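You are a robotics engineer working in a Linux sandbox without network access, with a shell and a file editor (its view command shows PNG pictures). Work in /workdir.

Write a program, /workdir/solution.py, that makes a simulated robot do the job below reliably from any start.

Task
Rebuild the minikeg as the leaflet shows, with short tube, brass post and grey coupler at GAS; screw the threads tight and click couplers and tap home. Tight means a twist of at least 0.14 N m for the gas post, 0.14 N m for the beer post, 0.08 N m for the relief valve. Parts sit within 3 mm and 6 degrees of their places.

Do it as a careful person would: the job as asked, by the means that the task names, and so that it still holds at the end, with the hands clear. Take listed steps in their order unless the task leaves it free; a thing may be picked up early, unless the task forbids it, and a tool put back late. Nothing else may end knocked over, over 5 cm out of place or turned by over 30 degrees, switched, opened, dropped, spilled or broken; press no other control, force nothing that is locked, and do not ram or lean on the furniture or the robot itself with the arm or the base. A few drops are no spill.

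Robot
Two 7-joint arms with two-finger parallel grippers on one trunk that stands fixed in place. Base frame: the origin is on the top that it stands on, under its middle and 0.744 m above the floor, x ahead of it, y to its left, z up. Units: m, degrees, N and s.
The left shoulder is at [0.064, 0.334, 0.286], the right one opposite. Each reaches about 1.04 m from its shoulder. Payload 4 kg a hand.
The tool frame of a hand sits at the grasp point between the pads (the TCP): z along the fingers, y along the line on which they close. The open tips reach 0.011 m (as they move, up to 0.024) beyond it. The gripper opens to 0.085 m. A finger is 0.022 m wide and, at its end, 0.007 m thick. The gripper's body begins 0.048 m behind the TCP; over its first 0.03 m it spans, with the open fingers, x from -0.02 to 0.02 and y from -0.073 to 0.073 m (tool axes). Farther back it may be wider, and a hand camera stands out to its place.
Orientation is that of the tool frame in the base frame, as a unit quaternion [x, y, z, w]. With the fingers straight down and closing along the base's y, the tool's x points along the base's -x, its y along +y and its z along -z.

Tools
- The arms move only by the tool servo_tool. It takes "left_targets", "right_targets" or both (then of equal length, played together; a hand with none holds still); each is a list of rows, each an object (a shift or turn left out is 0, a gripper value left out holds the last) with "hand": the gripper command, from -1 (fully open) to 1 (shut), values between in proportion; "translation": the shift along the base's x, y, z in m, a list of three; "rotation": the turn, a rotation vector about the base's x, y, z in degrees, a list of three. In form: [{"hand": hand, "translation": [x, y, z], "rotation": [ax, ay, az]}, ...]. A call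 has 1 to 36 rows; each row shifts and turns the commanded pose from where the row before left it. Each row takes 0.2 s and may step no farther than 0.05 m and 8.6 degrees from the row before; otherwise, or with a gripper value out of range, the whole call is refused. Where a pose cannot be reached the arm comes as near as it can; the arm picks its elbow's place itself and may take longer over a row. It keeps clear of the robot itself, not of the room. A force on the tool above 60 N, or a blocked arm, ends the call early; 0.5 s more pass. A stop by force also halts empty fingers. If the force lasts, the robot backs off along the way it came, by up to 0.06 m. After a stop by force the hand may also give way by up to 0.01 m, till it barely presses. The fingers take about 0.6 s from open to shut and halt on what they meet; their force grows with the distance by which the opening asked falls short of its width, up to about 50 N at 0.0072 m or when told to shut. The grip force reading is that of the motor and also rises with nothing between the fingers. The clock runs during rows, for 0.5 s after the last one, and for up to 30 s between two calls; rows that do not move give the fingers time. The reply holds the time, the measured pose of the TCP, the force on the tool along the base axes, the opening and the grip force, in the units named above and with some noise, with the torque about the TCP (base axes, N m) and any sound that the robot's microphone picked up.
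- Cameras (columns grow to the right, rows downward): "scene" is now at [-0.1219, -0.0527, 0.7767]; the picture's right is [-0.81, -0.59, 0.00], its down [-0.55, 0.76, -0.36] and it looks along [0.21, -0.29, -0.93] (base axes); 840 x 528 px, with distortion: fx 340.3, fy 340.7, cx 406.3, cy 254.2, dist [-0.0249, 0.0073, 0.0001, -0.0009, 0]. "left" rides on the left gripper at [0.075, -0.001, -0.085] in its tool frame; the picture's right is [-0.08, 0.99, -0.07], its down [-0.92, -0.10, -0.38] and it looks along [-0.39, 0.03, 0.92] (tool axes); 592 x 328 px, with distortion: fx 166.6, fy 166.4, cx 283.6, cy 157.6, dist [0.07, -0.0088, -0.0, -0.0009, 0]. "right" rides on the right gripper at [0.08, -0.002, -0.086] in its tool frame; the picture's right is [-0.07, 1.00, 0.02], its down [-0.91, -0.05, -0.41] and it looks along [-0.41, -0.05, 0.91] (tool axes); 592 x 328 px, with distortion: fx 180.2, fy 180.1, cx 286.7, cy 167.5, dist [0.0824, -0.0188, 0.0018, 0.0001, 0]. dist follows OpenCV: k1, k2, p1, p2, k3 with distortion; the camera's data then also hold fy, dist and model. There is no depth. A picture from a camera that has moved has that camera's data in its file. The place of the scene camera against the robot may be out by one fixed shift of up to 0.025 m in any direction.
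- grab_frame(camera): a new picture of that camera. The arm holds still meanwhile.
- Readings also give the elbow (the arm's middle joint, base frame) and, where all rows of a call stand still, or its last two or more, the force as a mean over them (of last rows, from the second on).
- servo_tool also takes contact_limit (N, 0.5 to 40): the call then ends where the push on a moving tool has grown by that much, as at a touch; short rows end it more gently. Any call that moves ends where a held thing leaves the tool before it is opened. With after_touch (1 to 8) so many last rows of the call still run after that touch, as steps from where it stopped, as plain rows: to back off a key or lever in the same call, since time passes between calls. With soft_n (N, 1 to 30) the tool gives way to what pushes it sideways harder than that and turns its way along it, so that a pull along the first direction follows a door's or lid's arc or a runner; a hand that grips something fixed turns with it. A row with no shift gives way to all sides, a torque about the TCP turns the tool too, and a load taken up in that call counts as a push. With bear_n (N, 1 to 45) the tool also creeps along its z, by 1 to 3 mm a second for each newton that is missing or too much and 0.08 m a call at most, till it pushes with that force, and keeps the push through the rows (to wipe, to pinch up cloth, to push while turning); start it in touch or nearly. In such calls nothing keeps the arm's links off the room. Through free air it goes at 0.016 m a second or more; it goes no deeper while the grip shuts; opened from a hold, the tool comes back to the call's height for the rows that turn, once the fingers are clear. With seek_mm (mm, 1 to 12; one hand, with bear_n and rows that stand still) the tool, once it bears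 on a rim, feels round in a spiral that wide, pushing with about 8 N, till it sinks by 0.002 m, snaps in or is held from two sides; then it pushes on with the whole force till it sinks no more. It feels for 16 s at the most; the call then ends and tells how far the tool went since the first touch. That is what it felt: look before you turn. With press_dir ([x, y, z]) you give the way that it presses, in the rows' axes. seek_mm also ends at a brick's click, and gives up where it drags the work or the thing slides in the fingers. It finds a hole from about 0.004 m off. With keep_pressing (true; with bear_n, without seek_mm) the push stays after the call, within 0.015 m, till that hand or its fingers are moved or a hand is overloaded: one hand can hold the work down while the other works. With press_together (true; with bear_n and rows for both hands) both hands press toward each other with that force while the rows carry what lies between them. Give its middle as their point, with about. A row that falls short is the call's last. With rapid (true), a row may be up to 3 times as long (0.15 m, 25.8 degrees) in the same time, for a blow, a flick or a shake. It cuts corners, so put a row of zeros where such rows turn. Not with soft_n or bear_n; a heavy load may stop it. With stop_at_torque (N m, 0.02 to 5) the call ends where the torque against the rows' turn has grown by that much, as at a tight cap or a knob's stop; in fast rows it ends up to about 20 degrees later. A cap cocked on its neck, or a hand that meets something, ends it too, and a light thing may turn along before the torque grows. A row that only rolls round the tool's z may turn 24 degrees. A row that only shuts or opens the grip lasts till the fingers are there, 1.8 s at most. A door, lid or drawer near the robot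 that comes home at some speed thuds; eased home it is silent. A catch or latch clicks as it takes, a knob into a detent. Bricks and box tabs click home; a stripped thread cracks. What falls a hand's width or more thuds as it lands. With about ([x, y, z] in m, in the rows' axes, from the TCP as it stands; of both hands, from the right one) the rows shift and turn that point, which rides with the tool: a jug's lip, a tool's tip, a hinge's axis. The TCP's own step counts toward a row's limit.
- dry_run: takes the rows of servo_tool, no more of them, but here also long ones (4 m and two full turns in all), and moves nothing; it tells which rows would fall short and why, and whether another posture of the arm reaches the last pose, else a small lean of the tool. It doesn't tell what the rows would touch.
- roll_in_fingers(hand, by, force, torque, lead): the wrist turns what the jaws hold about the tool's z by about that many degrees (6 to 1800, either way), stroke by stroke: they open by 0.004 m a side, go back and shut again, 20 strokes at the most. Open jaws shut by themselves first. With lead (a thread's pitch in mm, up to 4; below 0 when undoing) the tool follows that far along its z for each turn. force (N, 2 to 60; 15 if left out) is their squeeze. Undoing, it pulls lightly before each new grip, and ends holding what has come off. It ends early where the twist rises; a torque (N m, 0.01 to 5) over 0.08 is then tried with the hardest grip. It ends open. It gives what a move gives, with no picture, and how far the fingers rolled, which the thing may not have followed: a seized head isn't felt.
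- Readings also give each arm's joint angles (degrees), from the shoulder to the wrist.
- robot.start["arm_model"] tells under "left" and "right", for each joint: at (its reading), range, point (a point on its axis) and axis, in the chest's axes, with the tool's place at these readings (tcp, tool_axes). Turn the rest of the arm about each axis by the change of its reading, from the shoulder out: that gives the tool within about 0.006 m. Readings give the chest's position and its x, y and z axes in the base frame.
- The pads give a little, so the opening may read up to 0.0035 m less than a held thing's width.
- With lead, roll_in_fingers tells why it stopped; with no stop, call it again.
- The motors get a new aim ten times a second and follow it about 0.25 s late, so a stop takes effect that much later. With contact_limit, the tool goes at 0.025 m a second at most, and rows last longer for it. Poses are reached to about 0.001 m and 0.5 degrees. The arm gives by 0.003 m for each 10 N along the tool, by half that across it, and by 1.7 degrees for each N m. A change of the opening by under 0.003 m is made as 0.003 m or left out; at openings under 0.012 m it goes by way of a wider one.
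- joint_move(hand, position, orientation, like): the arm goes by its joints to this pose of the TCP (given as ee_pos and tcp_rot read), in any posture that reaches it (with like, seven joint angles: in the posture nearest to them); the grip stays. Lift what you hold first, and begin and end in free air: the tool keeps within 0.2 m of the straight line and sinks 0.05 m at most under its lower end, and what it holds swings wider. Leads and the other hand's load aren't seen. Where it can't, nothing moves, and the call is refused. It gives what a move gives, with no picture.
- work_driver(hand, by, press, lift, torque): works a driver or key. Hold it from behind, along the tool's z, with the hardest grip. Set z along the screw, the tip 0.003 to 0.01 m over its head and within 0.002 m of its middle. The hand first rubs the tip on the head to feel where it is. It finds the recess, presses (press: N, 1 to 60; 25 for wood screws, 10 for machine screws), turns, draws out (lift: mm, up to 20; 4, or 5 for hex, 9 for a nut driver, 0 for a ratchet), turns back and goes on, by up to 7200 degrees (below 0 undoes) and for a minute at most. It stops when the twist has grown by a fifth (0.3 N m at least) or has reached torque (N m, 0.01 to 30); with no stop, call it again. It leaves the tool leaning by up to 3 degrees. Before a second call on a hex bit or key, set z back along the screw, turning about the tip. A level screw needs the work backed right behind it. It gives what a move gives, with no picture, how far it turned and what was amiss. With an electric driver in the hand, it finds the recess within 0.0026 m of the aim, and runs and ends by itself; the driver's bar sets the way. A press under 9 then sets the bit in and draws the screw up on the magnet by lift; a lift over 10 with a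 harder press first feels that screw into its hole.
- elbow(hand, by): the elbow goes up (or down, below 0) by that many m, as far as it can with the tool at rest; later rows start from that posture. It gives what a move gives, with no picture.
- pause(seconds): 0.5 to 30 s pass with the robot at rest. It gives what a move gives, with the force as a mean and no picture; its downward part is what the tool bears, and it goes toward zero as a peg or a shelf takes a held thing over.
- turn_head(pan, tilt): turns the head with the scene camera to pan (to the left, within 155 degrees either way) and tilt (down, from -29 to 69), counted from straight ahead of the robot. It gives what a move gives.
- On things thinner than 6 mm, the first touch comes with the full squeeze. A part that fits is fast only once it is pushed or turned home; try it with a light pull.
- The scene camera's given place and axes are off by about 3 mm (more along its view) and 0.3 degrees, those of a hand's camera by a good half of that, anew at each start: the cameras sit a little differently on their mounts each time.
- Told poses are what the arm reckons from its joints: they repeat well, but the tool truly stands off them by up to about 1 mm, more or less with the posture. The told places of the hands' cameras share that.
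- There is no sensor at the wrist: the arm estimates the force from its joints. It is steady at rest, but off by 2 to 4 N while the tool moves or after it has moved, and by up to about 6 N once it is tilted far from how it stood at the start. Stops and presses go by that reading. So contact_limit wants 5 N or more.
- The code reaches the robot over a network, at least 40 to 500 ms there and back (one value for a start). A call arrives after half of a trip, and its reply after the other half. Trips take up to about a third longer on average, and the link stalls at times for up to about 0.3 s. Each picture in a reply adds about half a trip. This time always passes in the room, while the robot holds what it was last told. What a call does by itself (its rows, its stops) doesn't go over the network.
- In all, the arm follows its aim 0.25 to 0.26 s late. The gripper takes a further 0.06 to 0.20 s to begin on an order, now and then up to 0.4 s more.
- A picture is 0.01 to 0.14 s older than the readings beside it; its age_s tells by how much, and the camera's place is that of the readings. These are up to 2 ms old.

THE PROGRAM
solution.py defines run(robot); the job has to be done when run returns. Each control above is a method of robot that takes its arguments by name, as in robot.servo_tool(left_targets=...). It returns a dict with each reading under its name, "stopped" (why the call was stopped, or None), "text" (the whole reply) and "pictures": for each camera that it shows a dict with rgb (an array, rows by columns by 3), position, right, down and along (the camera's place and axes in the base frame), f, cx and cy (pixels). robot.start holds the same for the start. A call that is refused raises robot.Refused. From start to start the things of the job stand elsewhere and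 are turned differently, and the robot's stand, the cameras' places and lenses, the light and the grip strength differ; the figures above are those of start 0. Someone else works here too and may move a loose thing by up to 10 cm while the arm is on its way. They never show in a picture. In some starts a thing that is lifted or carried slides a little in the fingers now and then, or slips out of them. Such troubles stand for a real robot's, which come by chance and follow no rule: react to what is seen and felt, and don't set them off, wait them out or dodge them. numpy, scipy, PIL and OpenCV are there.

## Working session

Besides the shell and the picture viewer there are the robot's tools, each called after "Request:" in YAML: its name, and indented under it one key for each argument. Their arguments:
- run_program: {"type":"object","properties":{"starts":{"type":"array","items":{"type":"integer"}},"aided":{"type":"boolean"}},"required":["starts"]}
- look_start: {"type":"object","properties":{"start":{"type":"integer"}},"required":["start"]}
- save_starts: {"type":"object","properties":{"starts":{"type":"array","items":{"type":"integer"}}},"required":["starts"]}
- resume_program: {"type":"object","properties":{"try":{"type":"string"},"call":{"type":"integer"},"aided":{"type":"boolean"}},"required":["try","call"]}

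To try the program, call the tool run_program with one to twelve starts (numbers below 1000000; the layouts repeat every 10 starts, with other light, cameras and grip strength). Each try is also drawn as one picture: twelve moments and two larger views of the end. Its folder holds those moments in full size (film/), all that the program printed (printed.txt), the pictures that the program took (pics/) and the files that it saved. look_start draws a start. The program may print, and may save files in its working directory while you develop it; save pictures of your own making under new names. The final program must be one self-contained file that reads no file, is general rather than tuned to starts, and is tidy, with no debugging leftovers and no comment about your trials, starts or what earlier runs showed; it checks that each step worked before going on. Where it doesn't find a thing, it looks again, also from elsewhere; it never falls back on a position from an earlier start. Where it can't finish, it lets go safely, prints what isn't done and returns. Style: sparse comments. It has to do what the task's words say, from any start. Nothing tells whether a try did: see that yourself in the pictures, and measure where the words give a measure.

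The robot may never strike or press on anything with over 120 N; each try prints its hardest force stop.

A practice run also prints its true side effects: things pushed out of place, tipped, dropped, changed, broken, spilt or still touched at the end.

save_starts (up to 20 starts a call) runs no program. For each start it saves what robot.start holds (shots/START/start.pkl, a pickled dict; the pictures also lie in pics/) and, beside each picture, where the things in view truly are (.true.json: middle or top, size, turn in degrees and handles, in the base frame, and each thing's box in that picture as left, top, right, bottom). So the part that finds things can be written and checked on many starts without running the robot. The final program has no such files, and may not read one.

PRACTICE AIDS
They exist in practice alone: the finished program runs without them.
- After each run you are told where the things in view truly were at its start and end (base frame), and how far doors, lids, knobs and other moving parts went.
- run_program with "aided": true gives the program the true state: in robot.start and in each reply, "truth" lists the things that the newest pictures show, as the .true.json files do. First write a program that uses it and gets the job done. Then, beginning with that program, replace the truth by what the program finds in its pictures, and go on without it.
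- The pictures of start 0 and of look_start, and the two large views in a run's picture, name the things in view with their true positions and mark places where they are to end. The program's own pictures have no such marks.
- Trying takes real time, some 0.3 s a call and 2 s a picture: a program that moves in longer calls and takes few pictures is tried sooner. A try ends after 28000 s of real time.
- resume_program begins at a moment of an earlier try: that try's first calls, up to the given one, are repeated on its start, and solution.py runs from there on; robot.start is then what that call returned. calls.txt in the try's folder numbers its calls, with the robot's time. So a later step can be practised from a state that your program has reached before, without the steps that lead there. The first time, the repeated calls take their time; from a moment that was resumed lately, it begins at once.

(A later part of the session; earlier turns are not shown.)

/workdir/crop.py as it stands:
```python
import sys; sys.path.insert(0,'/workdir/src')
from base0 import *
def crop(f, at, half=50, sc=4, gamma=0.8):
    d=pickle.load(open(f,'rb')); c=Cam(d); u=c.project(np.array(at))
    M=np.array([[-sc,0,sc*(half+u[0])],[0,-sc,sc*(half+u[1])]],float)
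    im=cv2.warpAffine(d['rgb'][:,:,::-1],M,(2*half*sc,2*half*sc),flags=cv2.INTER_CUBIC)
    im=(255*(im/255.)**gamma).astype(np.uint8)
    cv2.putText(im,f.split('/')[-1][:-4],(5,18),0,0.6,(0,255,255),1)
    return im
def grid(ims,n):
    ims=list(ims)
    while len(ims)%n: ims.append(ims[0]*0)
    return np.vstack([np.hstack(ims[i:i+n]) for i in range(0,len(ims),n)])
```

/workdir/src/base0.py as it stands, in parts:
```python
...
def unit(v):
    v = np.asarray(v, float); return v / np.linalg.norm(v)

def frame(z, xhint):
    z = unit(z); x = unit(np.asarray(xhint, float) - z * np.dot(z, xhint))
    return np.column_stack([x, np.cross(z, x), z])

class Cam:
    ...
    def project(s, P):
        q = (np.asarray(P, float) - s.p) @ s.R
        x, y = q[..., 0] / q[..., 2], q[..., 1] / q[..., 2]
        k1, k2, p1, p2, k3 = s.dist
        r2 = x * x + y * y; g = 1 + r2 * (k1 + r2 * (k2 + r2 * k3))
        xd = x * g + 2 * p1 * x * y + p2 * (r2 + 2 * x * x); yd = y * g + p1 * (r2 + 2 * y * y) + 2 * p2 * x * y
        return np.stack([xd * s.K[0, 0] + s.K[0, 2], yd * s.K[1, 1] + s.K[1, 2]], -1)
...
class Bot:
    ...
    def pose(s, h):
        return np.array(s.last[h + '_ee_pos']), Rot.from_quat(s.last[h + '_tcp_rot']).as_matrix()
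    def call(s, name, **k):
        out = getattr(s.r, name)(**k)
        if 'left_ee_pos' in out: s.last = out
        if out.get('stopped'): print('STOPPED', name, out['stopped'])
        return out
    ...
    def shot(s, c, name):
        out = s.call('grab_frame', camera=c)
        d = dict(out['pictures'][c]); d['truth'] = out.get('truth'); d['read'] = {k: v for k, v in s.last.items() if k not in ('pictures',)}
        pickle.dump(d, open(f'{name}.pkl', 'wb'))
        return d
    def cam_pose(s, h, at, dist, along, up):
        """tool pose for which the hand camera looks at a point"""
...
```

View /workdir/v/a.png

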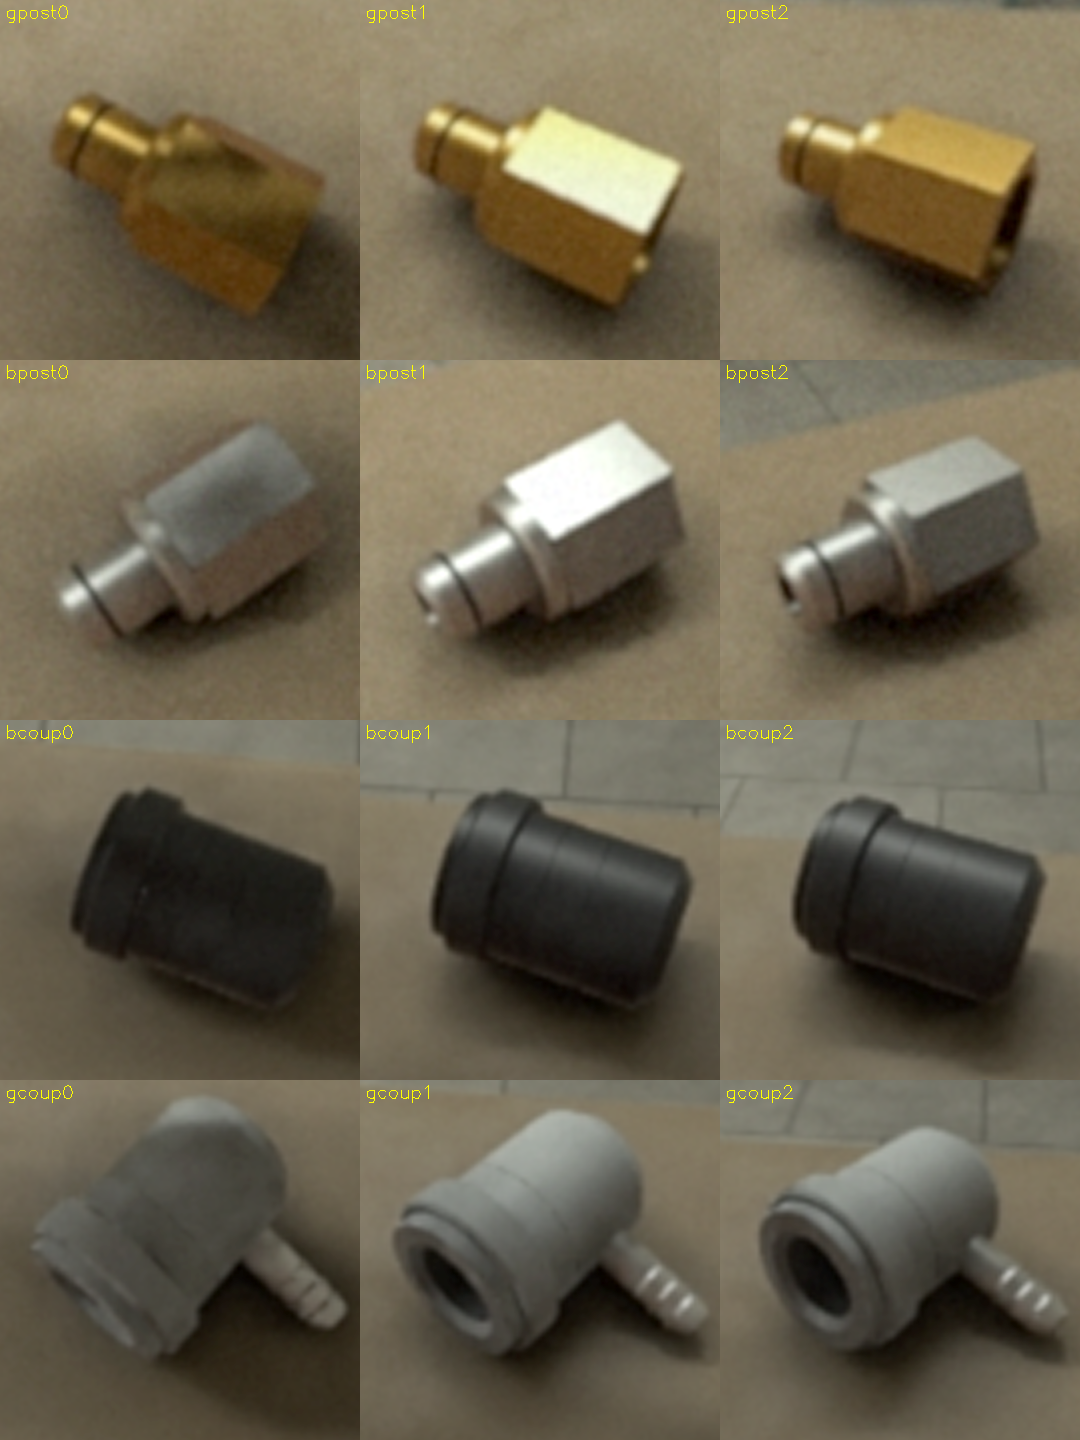

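View /workdir/v/b.png

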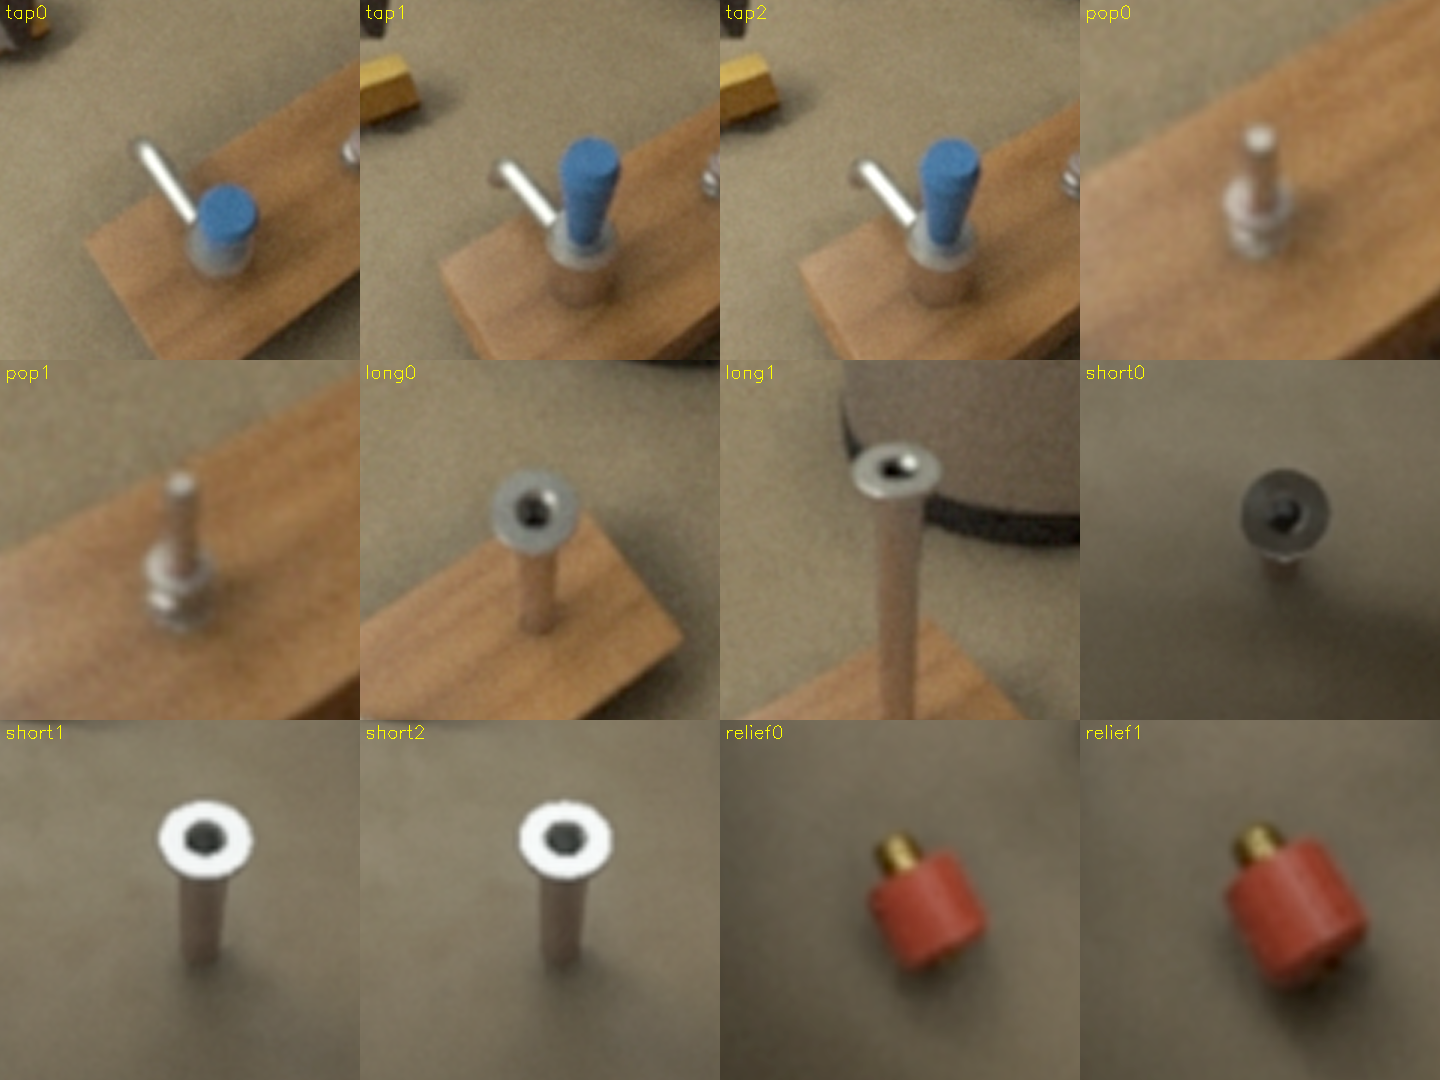

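View /workdir/v/c.png

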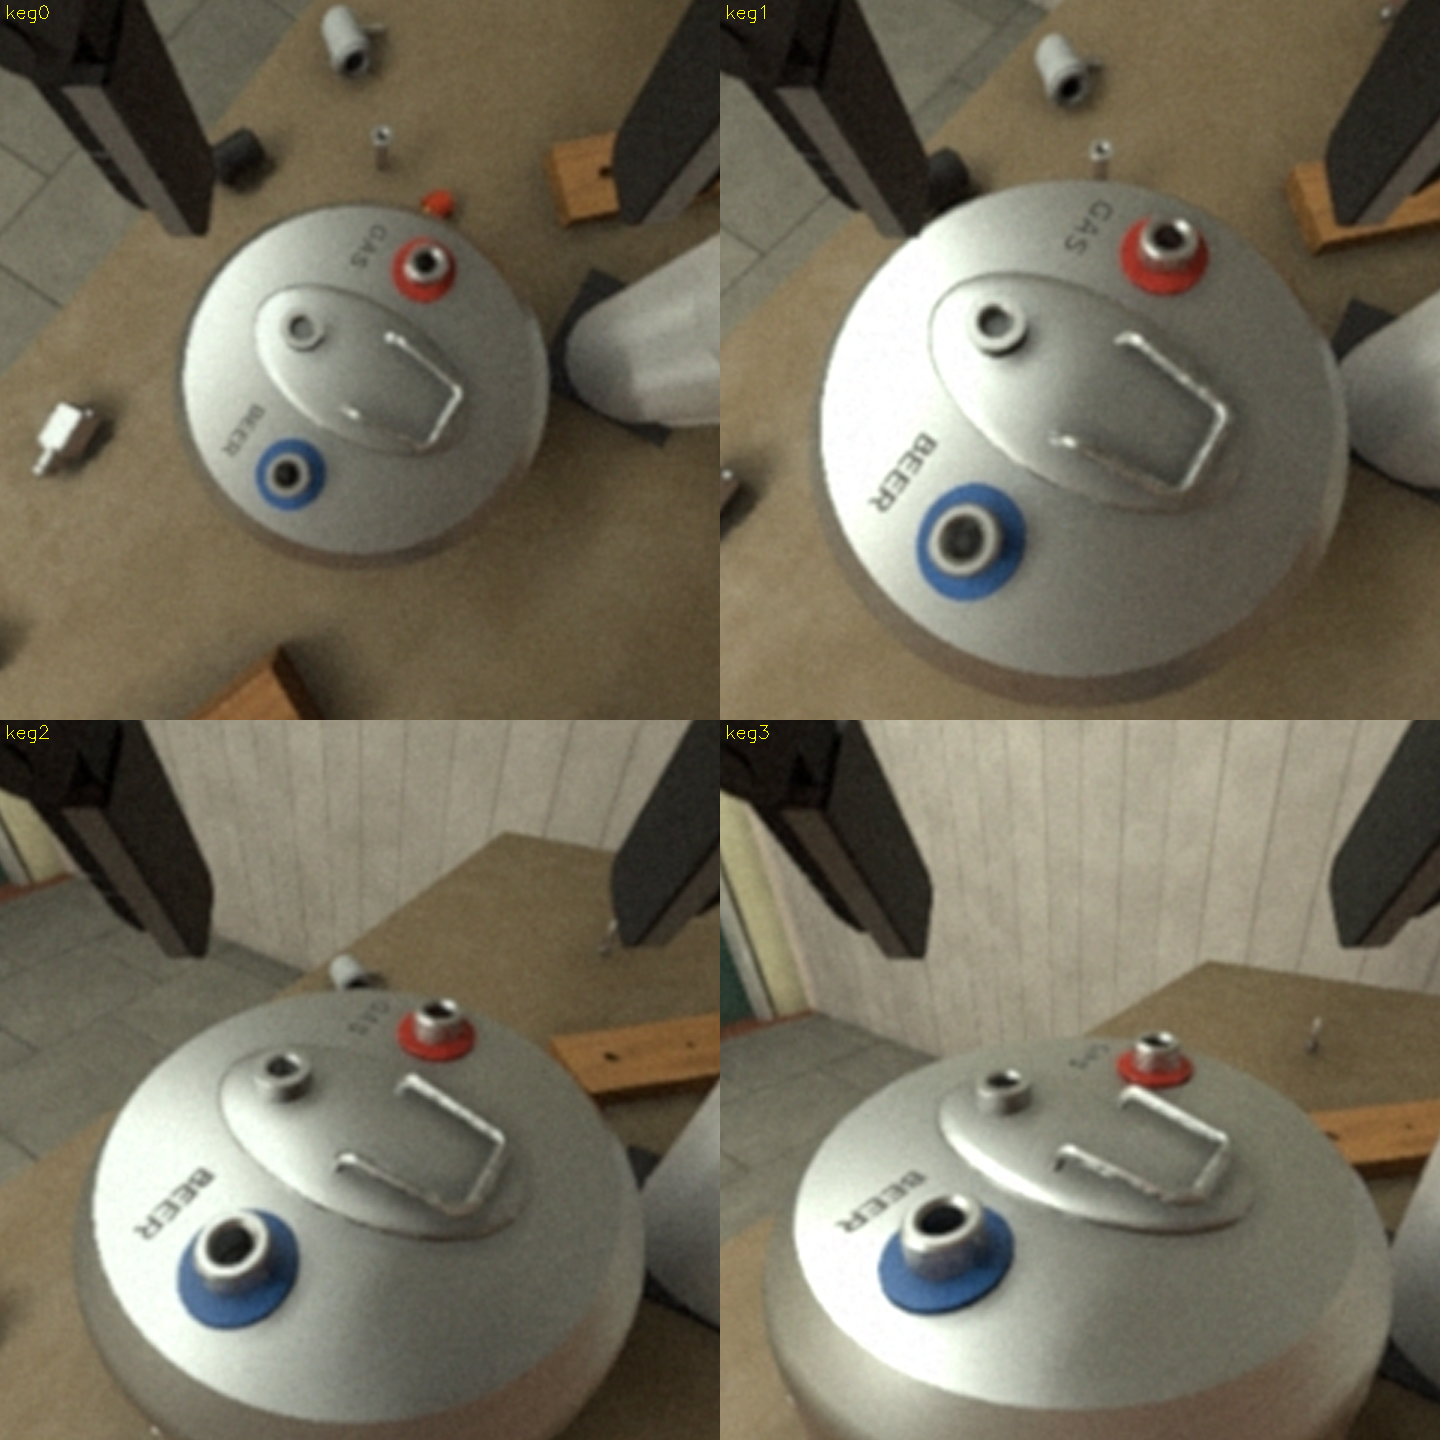

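```bash
cd /workdir; python3 -c "
import pickle
d=pickle.load(open('runs/004_start5/keg1.pkl','rb')); 
t=d['truth']; print(type(t)); 
for x in (t if isinstance(t,list) else t.items()): print(x)
print(d['read']['text'])
print([k for k in d['read']])
"; grep -n "move left" runs/004_start5/printed.txt | cut -c1-170 | head -40
```

```text
<class 'list'>
{'name': 'party minikeg', 'centre': [0.219, -0.206, 0.076], 'size': [0.192, 0.192, 0.155], 'yaw': 87.0, 'tilt': 0, 'foot_top_z': [-0.002, 0.153]}
{'name': 'short dip tube', 'centre': [0.299, -0.376, 0.02], 'size': [0.016, 0.016, 0.044], 'yaw': 5.0, 'tilt': 0, 'foot_top_z': [-0.002, 0.042]}
{'name': 'poppet', 'centre': [0.181, -0.62, 0.018], 'size': [0.012, 0.012, 0.041], 'yaw': -155.0, 'tilt': 0, 'foot_top_z': [-0.002, 0.039]}
{'name': 'long dip tube', 'centre': [0.171, 0.007, 0.065], 'size': [0.016, 0.016, 0.127], 'yaw': 41.0, 'tilt': 0, 'foot_top_z': [0.002, 0.129]}
{'name': 'poppet', 'centre': [0.198, 0.063, 0.051], 'size': [0.012, 0.012, 0.041], 'yaw': 38.0, 'tilt': 0, 'foot_top_z': [0.031, 0.072]}
{'name': 'gas post', 'centre': [0.364, 0.074, 0.011], 'size': [0.026, 0.03, 0.048], 'yaw': 61.0, 'tilt': 90, 'foot_top_z': [-0.002, 0.024]}
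{'name': 'gas coupler', 'centre': [0.364, -0.454, 0.011], 'size': [0.033, 0.052, 0.042], 'yaw': -118.0, 'tilt': 93, 'foot_top_z': [-0.013, 0.035]}
{'name': 'beer post', 'centre': [0.385, -0.076, 0.011], 'size': [0.026, 0.03, 0.048], 'yaw': 95.0, 'tilt': 90, 'foot_top_z': [-0.002, 0.024]}
{'name': 'beer coupler', 'centre': [0.397, -0.319, 0.014], 'size': [0.033, 0.033, 0.042], 'yaw': -111.0, 'tilt': 94, 'foot_top_z': [-0.004, 0.032]}
{'name': 'relief valve', 'centre': [0.243, -0.364, 0.008], 'size': [0.02, 0.02, 0.029], 'yaw': 58.0, 'tilt': 90, 'foot_top_z': [-0.002, 0.018]}
{'name': 'keg tap', 'centre': [0.242, 0.111, 0.059], 'size': [0.02, 0.06, 0.073], 'yaw': 65.0, 'tilt': 0, 'foot_top_z': [0.023, 0.096]}
{'name': 'high oak block', 'centre': [0.198, 0.063, 0.018], 'size': [0.19, 0.06, 0.04], 'yaw': 65.0, 'tilt': 0, 'foot_top_z': [-0.002, 0.038]}
{'name': 'low oak block', 'centre': [0.096, -0.485, 0.008], 'size': [0.19, 0.06, 0.02], 'yaw': 41.0, 'tilt': 0, 'foot_top_z': [-0.002, 0.018]}
clock: 43.2
left_ee_pos: [0.2211, -0.2275, 0.2181]
left_tcp_rot: [0.506, 0.862, -0.015, -0.02]
left_ft_force: [0.0, 1.0, -1.1]
left_ft_torque: [-0.12, 0.06, -0.06]
left_gripper_width: 0.0851
left_finger_force: 0.1
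left_joint angles: [53.6, 48.0, -43.8, 61.2, 28.5, 81.2, 149.9]
left_elbow: [0.25, 0.0852, 0.5709]
right_ee_pos: [0.4504, -0.5495, 0.3498]
right_tcp_rot: [0.0, 1.0, -0.001, 0.001]
right_ft_force: [0.4, 0.7, -1.0]
right_ft_torque: [-0.07, 0.14, -0.13]
right_gripper_width: 0.0851
right_finger_force: 0.0
right_joint angles: [-6.3, 20.0, 34.7, 77.0, -11.2, 86.4, -140.0]
right_elbow: [0.206, -0.352, 0.6801]
left joints allow a turn about the tool's z of: [30.0, -360.0]
chest position: [-0.0001, -0.0002, 0.2858]
chest axes: [[1.0, 0.0, 0.0], [0.0, 1.0, 0.0], [0.0, 0.0, 1.0]]
head pan, tilt: [-23.8, 62.8]
['stopped', 'text', 'clock', 'left_ee_pos', 'left_tcp_rot', 'left_ft_force', 'left_ft_torque', 'left_gripper_width', 'left_finger_force', 'left_joint angles', 'left_elbow', 'right_ee_pos', 'right_tcp_rot', 'right_ft_force', 'right_ft_torque', 'right_gripper_width', 'right_finger_force', 'right_joint angles', 'right_elbow', "left joints allow a turn about the tool's z of", 'chest position', 'chest axes', 'head pan, tilt', 'truth']
2:move left [ 0.5434 -0.0044  0.3047] err mm [0.  0.1 0.3] deg 0.11 q [30.4, 41.1, -10.5, 47.5, 6.9, 91.8, 141.9] t 1.9
3:move left [0.3941 0.0643 0.2   ] err mm [-0.8  0.3  0. ] deg 0.21 q [23.1, 25.5, -16.1, 96.2, 1.2, 62.2, 142.1] t 3.9
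4:move left [0.3941 0.0643 0.0472] err mm [ 0.4 -0.  -0.4] deg 0.39 q [25.2, 40.4, -13.4, 105.2, 4.6, 39.0, 141.1] t 5.5
5:move left [0.3799 0.0643 0.0553] err mm [-0.2 -0.6  0.4] deg 0.34 q [51.2, 31.9, 7.7, 124.2, 17.1, 12.8, 119.4] t 7.1
6:move left [0.3641 0.0643 0.0611] err mm [ 0.9 -0.   0.1] deg 0.19 q [88.0, 38.2, 41.2, 135.6, 16.7, -5.3, 107.0] t 8.6
7:move left [0.365  0.0643 0.1   ] err mm [-1.1  0.1 -0.4] deg 0.11 q [90.6, 30.8, 43.7, 134.3, 18.6, 3.0, 108.1] t 9.7
8:move left [ 0.4062 -0.0994  0.1   ] err mm [0.9 0.2 1. ] deg 0.4 q [43.8, 47.8, -8.6, 73.7, 1.7, 63.7, 160.1] t 11.6
9:move left [ 0.4062 -0.0994  0.0472] err mm [ 0.6  0.2 -1.4] deg 0.22 q [43.8, 52.3, -8.8, 75.9, 2.8, 57.1, 159.6] t 12.7
10:move left [ 0.394  -0.0923  0.0553] err mm [-0.2  0.   0.9] deg 0.46 q [53.7, 40.4, 0.2, 102.3, 8.4, 23.6, 149.9] t 14.3
11:move left [ 0.3802 -0.0844  0.0611] err mm [-0.6 -0.3  0.1] deg 0.17 q [72.9, 38.4, 19.8, 119.1, 11.7, -2.5, 139.6] t 15.7
12:move left [ 0.3796 -0.0847  0.2   ] err mm [0.  0.5 0.2] deg 0.19 q [70.0, 20.6, 14.6, 111.3, 14.7, 22.5, 141.5] t 17.5
13:move left [0.2453 0.0859 0.2   ] err mm [ 0.3 -0.7  0. ] deg 0.3 q [6.2, 15.5, -53.0, 117.5, 11.9, 54.6, 175.5] t 19.8
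14:move left [0.2453 0.0859 0.1231] err mm [-0.7 -0.9 -0.5] deg 0.38 q [9.5, 28.7, -54.5, 124.4, 29.9, 43.5, 157.1] t 20.8
15:move left [0.2341 0.1054 0.1285] err mm [ 2.1 -3.4 -0.7] deg 5.32 q [-6.3, 15.8, -59.1, 144.9, 41.8, 11.6, 151.4] t 22.5
16:move left [0.2271 0.1174 0.1269] err mm [  9.3 -15.6   0.9] deg 20.32 q [-6.3, 15.9, -59.1, 144.8, 41.8, 11.7, 151.4] t 23.6
17:move left [0.2364 0.1018 0.2   ] err mm [0.6 0.3 0.1] deg 0.11 q [-46.6, 19.5, -105.7, 136.0, 28.4, 33.4, 162.4] t 25.2
18:move left [0.187  0.0627 0.2   ] err mm [-1.   0.3  0. ] deg 0.44 q [-11.1, 11.9, -82.0, 127.5, 16.5, 42.7, 159.4] t 26.5
19:move left [0.187  0.0627 0.1461] err mm [-0.4 -0.3 -0.4] deg 0.66 q [8.4, 18.6, -63.9, 133.5, 29.1, 31.9, 147.3] t 27.5
20:move left [0.1763 0.0813 0.1326] err mm [ 6.2 -9.2  6.8] deg 9.9 q [5.4, 11.4, -63.1, 145.1, 42.4, 13.9, 135.0] t 28.8
21:move left [0.1825 0.0721 0.2   ] err mm [ 0.4 -1.1  0. ] deg 0.23 q [-37.0, 16.6, -110.7, 137.3, 31.6, 32.7, 145.0] t 30.6
22:move left [ 0.1761 -0.0211  0.2   ] err mm [-0.1  0.6 -0.3] deg 0.57 q [24.0, 31.2, -66.4, 107.5, 29.3, 62.5, 139.1] t 32.4
23:move left [ 0.1761 -0.0211  0.1587] err mm [-0.5  0.1 -0.1] deg 0.13 q [26.6, 34.3, -62.6, 111.7, 33.7, 55.7, 135.6] t 33.3
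24:move left [ 0.1646 -0.0012  0.1669] err mm [0.  0.3 0.5] deg 0.42 q [37.3, 7.5, -42.9, 142.7, 75.3, 11.6, 90.5] t 35.4
25:move left [ 0.1646 -0.0009  0.28  ] err mm [-0.3 -0.7  0.5] deg 0.34 q [40.4, -12.0, -29.4, 128.2, -6.0, 33.2, 174.9] t 38.6
26:move left [ 0.2194 -0.226   0.2821] err mm [ 0.7  0.7 -1. ] deg 0.4 q [62.7, 52.2, -31.7, 35.2, 18.0, 105.9, 158.2] t 40.9
27:move left [ 0.2194 -0.226   0.2821] err mm [-0.5 -0.8  0.4] deg 0.19 q [63.1, 52.4, -31.6, 34.5, 18.1, 106.3, 158.8] t 41.7
28:move left [ 0.2206 -0.2282  0.2175] err mm [0.5 0.7 0.6] deg 0.17 q [53.6, 48.0, -43.8, 61.2, 28.5, 81.2, 149.9] t 43.2
29:move left [ 0.204  -0.1994  0.2276] err mm [-0.5 -0.2 -0.5] deg 0.17 q [48.6, 28.0, -41.8, 98.8, 39.5, 41.8, 132.2] t 44.9
30:move left [ 0.1955 -0.1846  0.2219] err mm [-0.1  0.5 -0.2] deg 0.32 q [68.2, 18.1, -16.3, 118.1, 68.5, 17.2, 97.4] t 46.5
31:move left [0.4  0.2  0.35] err mm [ 0.2 -1.5  1. ] deg 0.15 q [-60.3, 61.7, -129.4, 114.5, 50.9, 69.6, 169.4] t 51.6
```

View /workdir/runs/004_start5/film.png

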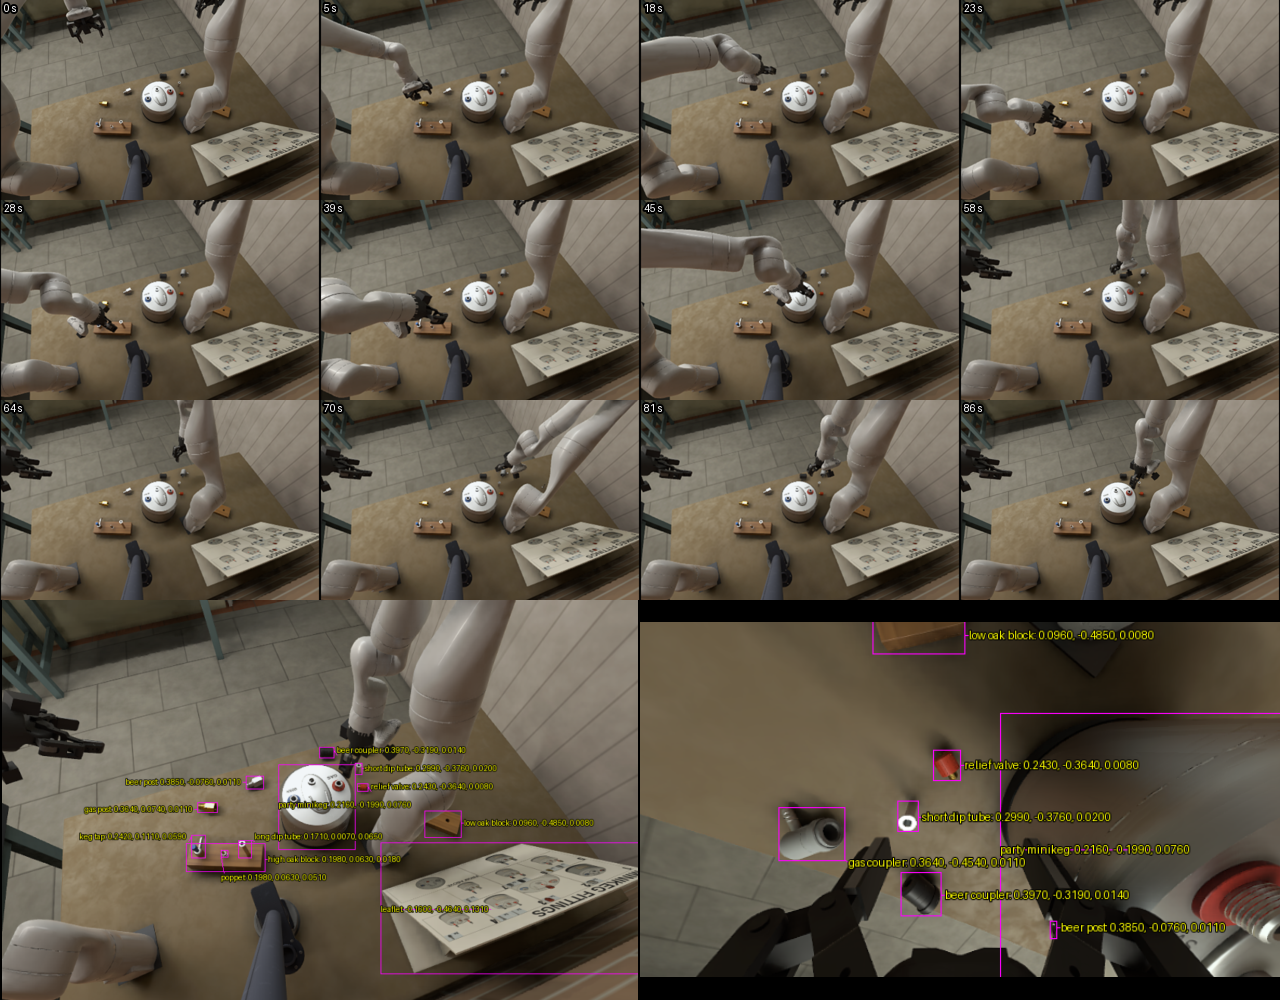

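```bash
cd /workdir; cat > src/kin0.py <<'EOF'

def skew(a):
    return np.array([[0, -a[2], a[1]], [a[2], 0, -a[0]], [-a[1], a[0], 0]])

class Chain:
    def __init__(self, start, hand):
        m = start['arm_model'][hand]
        origin, axes = np.array(start['chest position']), np.array(start['chest axes']).T
        self.at = np.radians(m['at'])
        self.low, self.high = np.radians(m['range']).T
        self.point = origin + np.array(m['point']) @ axes.T
        self.axis = np.array([unit(axes @ a) for a in m['axis']])
        self.tcp = origin + axes @ m['tcp']
        self.tool = axes @ np.array(m['tool_axes']).T
        self.K = np.array([skew(a) for a in self.axis])
    def forward(self, q):
        d = np.atleast_2d(q) - self.at
        R, t = np.tile(np.eye(3), (len(d), 1, 1)), np.zeros((len(d), 3))
        points, axes = [], []
        for i, K in enumerate(self.K):
            points.append(R @ self.point[i] + t)
            axes.append(R @ self.axis[i])
            R = R @ (np.eye(3) + np.sin(d[:, i, None, None]) * K + (1 - np.cos(d[:, i, None, None])) * (K @ K))
            t = points[-1] - R @ self.point[i]
        return R @ self.tcp + t, R @ self.tool, np.stack(points, 1), np.stack(axes, 1)
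    def solve(self, p, R, q, rounds=40, pull=0.0):
        q = np.array(np.atleast_2d(q), float)
        for k in range(rounds):
            tcp, rot, points, axes = self.forward(q)
            err = np.hstack([p - tcp, 0.3 * Rot.from_matrix(R @ rot.transpose(0, 2, 1)).as_rotvec()])
            J = np.concatenate([np.cross(axes, tcp[:, None] - points), 0.3 * axes], 2)
            bias = -pull * q * [0, 0, 1, 0, 0.3, 0, 0] * (k < rounds - 6)
            rest = err - np.einsum('nij,ni->nj', J, bias)
            dq = (J @ np.linalg.solve(J.transpose(0, 2, 1) @ J + 1e-4 * np.eye(6), rest[..., None]))[..., 0] + bias
            q = np.clip(q + dq / np.maximum(1, np.abs(dq).max(1, keepdims=True) / 0.4), self.low, self.high)
        return q, np.linalg.norm(err, axis=1)

def down(yaw):
    a = np.radians(yaw)
    return frame([0, 0, -1], [np.cos(a), np.sin(a), 0])

def jm(b, h, p, R, seeds=None):
    ch = Chain(b.r.start, h)
    q0 = np.radians(b.last[h + '_joint angles'])
    S = np.tile(q0, (3, 1)); S[1, 6] = 0; S[2, 6] *= -1
    q, e = ch.solve(np.asarray(p), R, S, pull=0.3)
    i = np.argmin(e * 1000 + np.abs(q[:, 2]))
    t = b.last['clock']
    out = b.call('joint_move', hand=h, position=list(map(float, p)), orientation=list(Rot.from_matrix(R).as_quat()), like=list(np.degrees(q[i])))
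    print('jm', h, np.round(np.degrees(q[i]), 1), round(e[i], 4), '->', out[h + '_joint angles'], 'err', np.round((b.pose(h)[0] - p) * 1000, 1), 'fk err', np.round((ch.forward(np.radians(out[h + '_joint angles']))[0][0] - b.pose(h)[0]) * 1000, 1), 'dt', round(out['clock'] - t, 1))
    return out
EOF
cat > src/e3.py <<'EOF'
def run(robot):
    b = Bot(robot)
    P = np.array([0.42, 0.05, 0.22])
    out = jm(b, 'left', P, down(180)); print(out['text'][:300])
    p, R = b.cam_pose('right', P + [0, 0, 0.07], 0.26, [0, 1, -0.05], [0, 0, 1])
    print(p, R)
    p, R = b.cam_pose('right', P + [0, 0, 0.07], 0.26, [0, 1, -0.4], [0, 0, -1])
    p, R = b.cam_pose('right', P + [0, 0, 0.08], 0.28, [0.2, 1, -0.15], [0, 0, -1])
    jm(b, 'right', p, R)
    b.shot('right', 'hand_side')
    jm(b, 'left', P, down(270))
    for g in (-1, -0.5, 0, 0.5, 0.8, 1):
        out = b.call('servo_tool', left_targets=[dict(hand=g)])
        print(g, out['left_gripper_width'], out['left_finger_force'], out['clock'])
        b.shot('right', f'hand_front{g}'); b.shot('left', f'own{g}')
    jm(b, 'left', P, down(0))
    b.shot('right', 'hand_side2')
    o = robot.dry_run(left_targets=[dict(translation=[0, 0, -0.1]), dict(translation=[-0.4, 0, 0]), dict(translation=[1.4, 0, 0])])
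    print({k: v for k, v in o.items() if k not in ('truth',)})
    o = robot.dry_run(left_targets=[dict(translation=[0, 0, -0.1])])
    print({k: v for k, v in o.items() if k not in ('truth',)})
    jm(b, 'right', [0.42, -0.5, 0.35], down(180))
    p, R = b.cam_pose('left', [0, 0, 0.15], 0.36, [-1, -0.1, -0.7], [0, 0, -1])
    jm(b, 'left', p, R); b.shot('left', 'pole')
    for pan, tilt in [(0, 60), (-60, 55), (60, 55), (-130, 60)]:
        out = b.call('turn_head', pan=pan, tilt=tilt); print(list(out.get('pictures', {})), out['clock'])
        b.shot('scene', f'scene{pan}')
EOF
cat src/base0.py src/kin0.py src/e3.py > solution.py
```

```text
(no output)
```

Request:
run_program:
  starts: [1]
  aided: true

```text
start 1: the program ran to its end; ended at 46 s after 37 calls; force stops 0; side effects: none; picture: runs/005_start1/film.png
truly, at the start (base frame, m): party minikeg middle [0.305, -0.256, 0.07], turned -64.0 degrees; short dip tube middle [0.271, -0.548, 0.014], turned 42.0 degrees; poppet middle [0.346, -0.613, 0.013], turned -1.0 degrees; long dip tube middle [0.187, 0.004, 0.06], turned 29.0 degrees; poppet middle [0.224, 0.054, 0.046], turned -93.0 degrees; gas post middle [0.317, -0.086, 0.005], turned -164.0 degrees; gas coupler middle [0.229, -0.516, 0.005], turned -96.0 degrees; beer post middle [0.333, -0.511, 0.005], turned 151.0 degrees; beer coupler middle [0.409, -0.007, 0.008], turned -40.0 degrees; keg tap middle [0.277, 0.092, 0.054], turned 54.0 degrees
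truly, at the end (base frame, m): party minikeg middle [0.305, -0.256, 0.07], turned -64.0 degrees; short dip tube middle [0.271, -0.548, 0.014], turned 42.0 degrees; poppet middle [0.346, -0.613, 0.013], turned -1.0 degrees; long dip tube middle [0.187, 0.004, 0.06], turned 29.0 degrees; gas coupler middle [0.229, -0.516, 0.005], turned -96.0 degrees; beer post middle [0.333, -0.511, 0.005], turned 151.0 degrees; beer coupler middle [0.409, -0.007, 0.008], turned -40.0 degrees; relief valve middle [0.111, -0.401, 0.002], turned 177.0 degrees; high oak block middle [0.224, 0.054, 0.012], turned 54.0 degrees
jm left [ 37.7  24.5  -0.   91.8   0.   63.7 142.3] 0.0 -> [35.8, 24.6, -2.9, 91.7, 1.4, 63.9, 141.1] err [-0.2 -0.1  0.1] fk err [-0.6  0.1 -0.1] dt 2.7
clock: 2.7
left_ee_pos: [0.4198, 0.0499, 0.2201]
left_tcp_rot: [0.001, 1.0, 0.001, -0.001]
left_ft_force: [0.1, -1.5, 0.2]
left_ft_torque: [0.09, -0.15, 0.12]
left_gripper_width: 0.0853
left_finger_force: 0.2
left_joint angles: [35.8, 24.6, -2.9, 91.7, 1.4, 63.9, 141.1]
left_elbow: [0.205, 0.2321, 0
[ 0.41883321 -0.09955005  0.27252085] [[ 0.01805071  0.9983532   0.05445241]
 [-0.46401216 -0.03987654  0.88493083]
 [ 0.8856449  -0.04124021  0.46252823]]
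jm right [ -4.6   4.1  -0.7 117.1 -56.6  68.7 -70. ] 0.0 -> [0.6, 3.9, 5.0, 117.4, -57.1, 69.0, -69.5] err [-0.3 -0.1 -0.1] fk err [ 0.5 -0.2  0.2] dt 4.3
jm left [37.7 24.5 -0.  91.8  0.  63.7 52.3] 0.0 -> [36.9, 24.6, -1.1, 91.7, 0.3, 63.9, 52.2] err [-0.2 -0.1  0. ] fk err [-0.5 -0.2 -0.4] dt 5.7
-1 0.0853 0.1 13.6
-0.5 0.0645 0.0 15.3
0 0.0424 0.0 17.1
0.5 0.0213 0.1 18.7
0.8 0.0089 0.0 20.3
1 0.0 33.9 21.9
jm left [ 37.7  24.5  -0.   91.8  -0.   63.7 -37.7] 0.0 -> [37.6, 24.5, -0.1, 91.9, 0.0, 63.6, -37.6] err [ 0.1 -0.1 -0.4] fk err [-0.1  0.2 -0.3] dt 5.9
{'stopped': None, 'text': 'left hand would fall short: row 3 (row 3: joint 4 at its end (1 is at the shoulder); short by 0.694 m and 0.0 degrees; no clear posture reaches the last pose from here)', 'left hand would fall short': 'row 3 (row 3: joint 4 at its end (1 is at the shoulder); short by 0.694 m and 0.0 degrees; no clear posture reaches the last pose from here)', 'pictures': {}}
{'stopped': None, 'text': 'every row is in reach', 'every row is in reach': '', 'pictures': {}}
jm right [ -25.5   11.8   -0.    85.2   -0.    83.  -154.6] 0.0 -> [-23.6, 11.8, 2.6, 85.2, -0.7, 83.1, -153.8] err [-0.1 -0.1  0. ] fk err [-0.  -0.3 -0.2] dt 5.7
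jm left [ 49.8  15.1  -1.1  93.6 -19.2  87.6 -58.1] 0.0 -> [50.4, 14.8, -0.7, 93.8, -19.0, 87.5, -58.3] err [-0.8  0.3  0.2] fk err [ 0.1  0.2 -0.2] dt 2.1
[] 37.3
[] 39.4
[] 42.1
[] 45.8
```

```bash
cd /workdir
python3 -c "
from crop import *
D='runs/005_start1/'
L=[]
for n in ['hand_side','hand_side2','hand_front-1','hand_front0.5']:
    d=pickle.load(open(D+n+'.pkl','rb')); c=Cam(d); r=d['read']
    p=np.array(r['left_ee_pos']); R=Rot.from_quat(r['left_tcp_rot']).as_matrix()
    ax=0 if 'side' in n else 1
    a,z=np.meshgrid(np.arange(-0.15,0.15,0.0004),np.arange(-0.27,0.04,0.0004))
    P=np.zeros(a.shape+(3,)); P[...,ax]=a; P[...,2]=z
    uv=c.project(P@R.T+p).astype(np.float32)
    im=cv2.remap(d['rgb'][:,:,::-1],uv[...,0],uv[...,1],cv2.INTER_CUBIC); im=(255*(im/255.)**0.6).astype(np.uint8)
    for k in np.arange(-0.14,0.15,0.02):
        x=int((k+0.15)/0.0004); im[::6,x]=(0,255,255); cv2.putText(im,str(int(round(k*1000))),(x-12,770),0,0.4,(0,255,255),1)
    for k in np.arange(-0.26,0.04,0.02):
        y=int((k+0.27)/0.0004); im[y,::6]=(0,255,255); cv2.putText(im,str(int(round(k*1000))),(0,y),0,0.4,(0,255,255),1)
    L.append(im)
cv2.imwrite('v/a.png',grid(L,2))
L=[pickle.load(open(D+n+'.pkl','rb'))['rgb'][:,:,::-1] for n in ['pole','own-1','own0.5','own1']]
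cv2.imwrite('v/b.png',grid(L,2))
"
```

```text
(no output)
```

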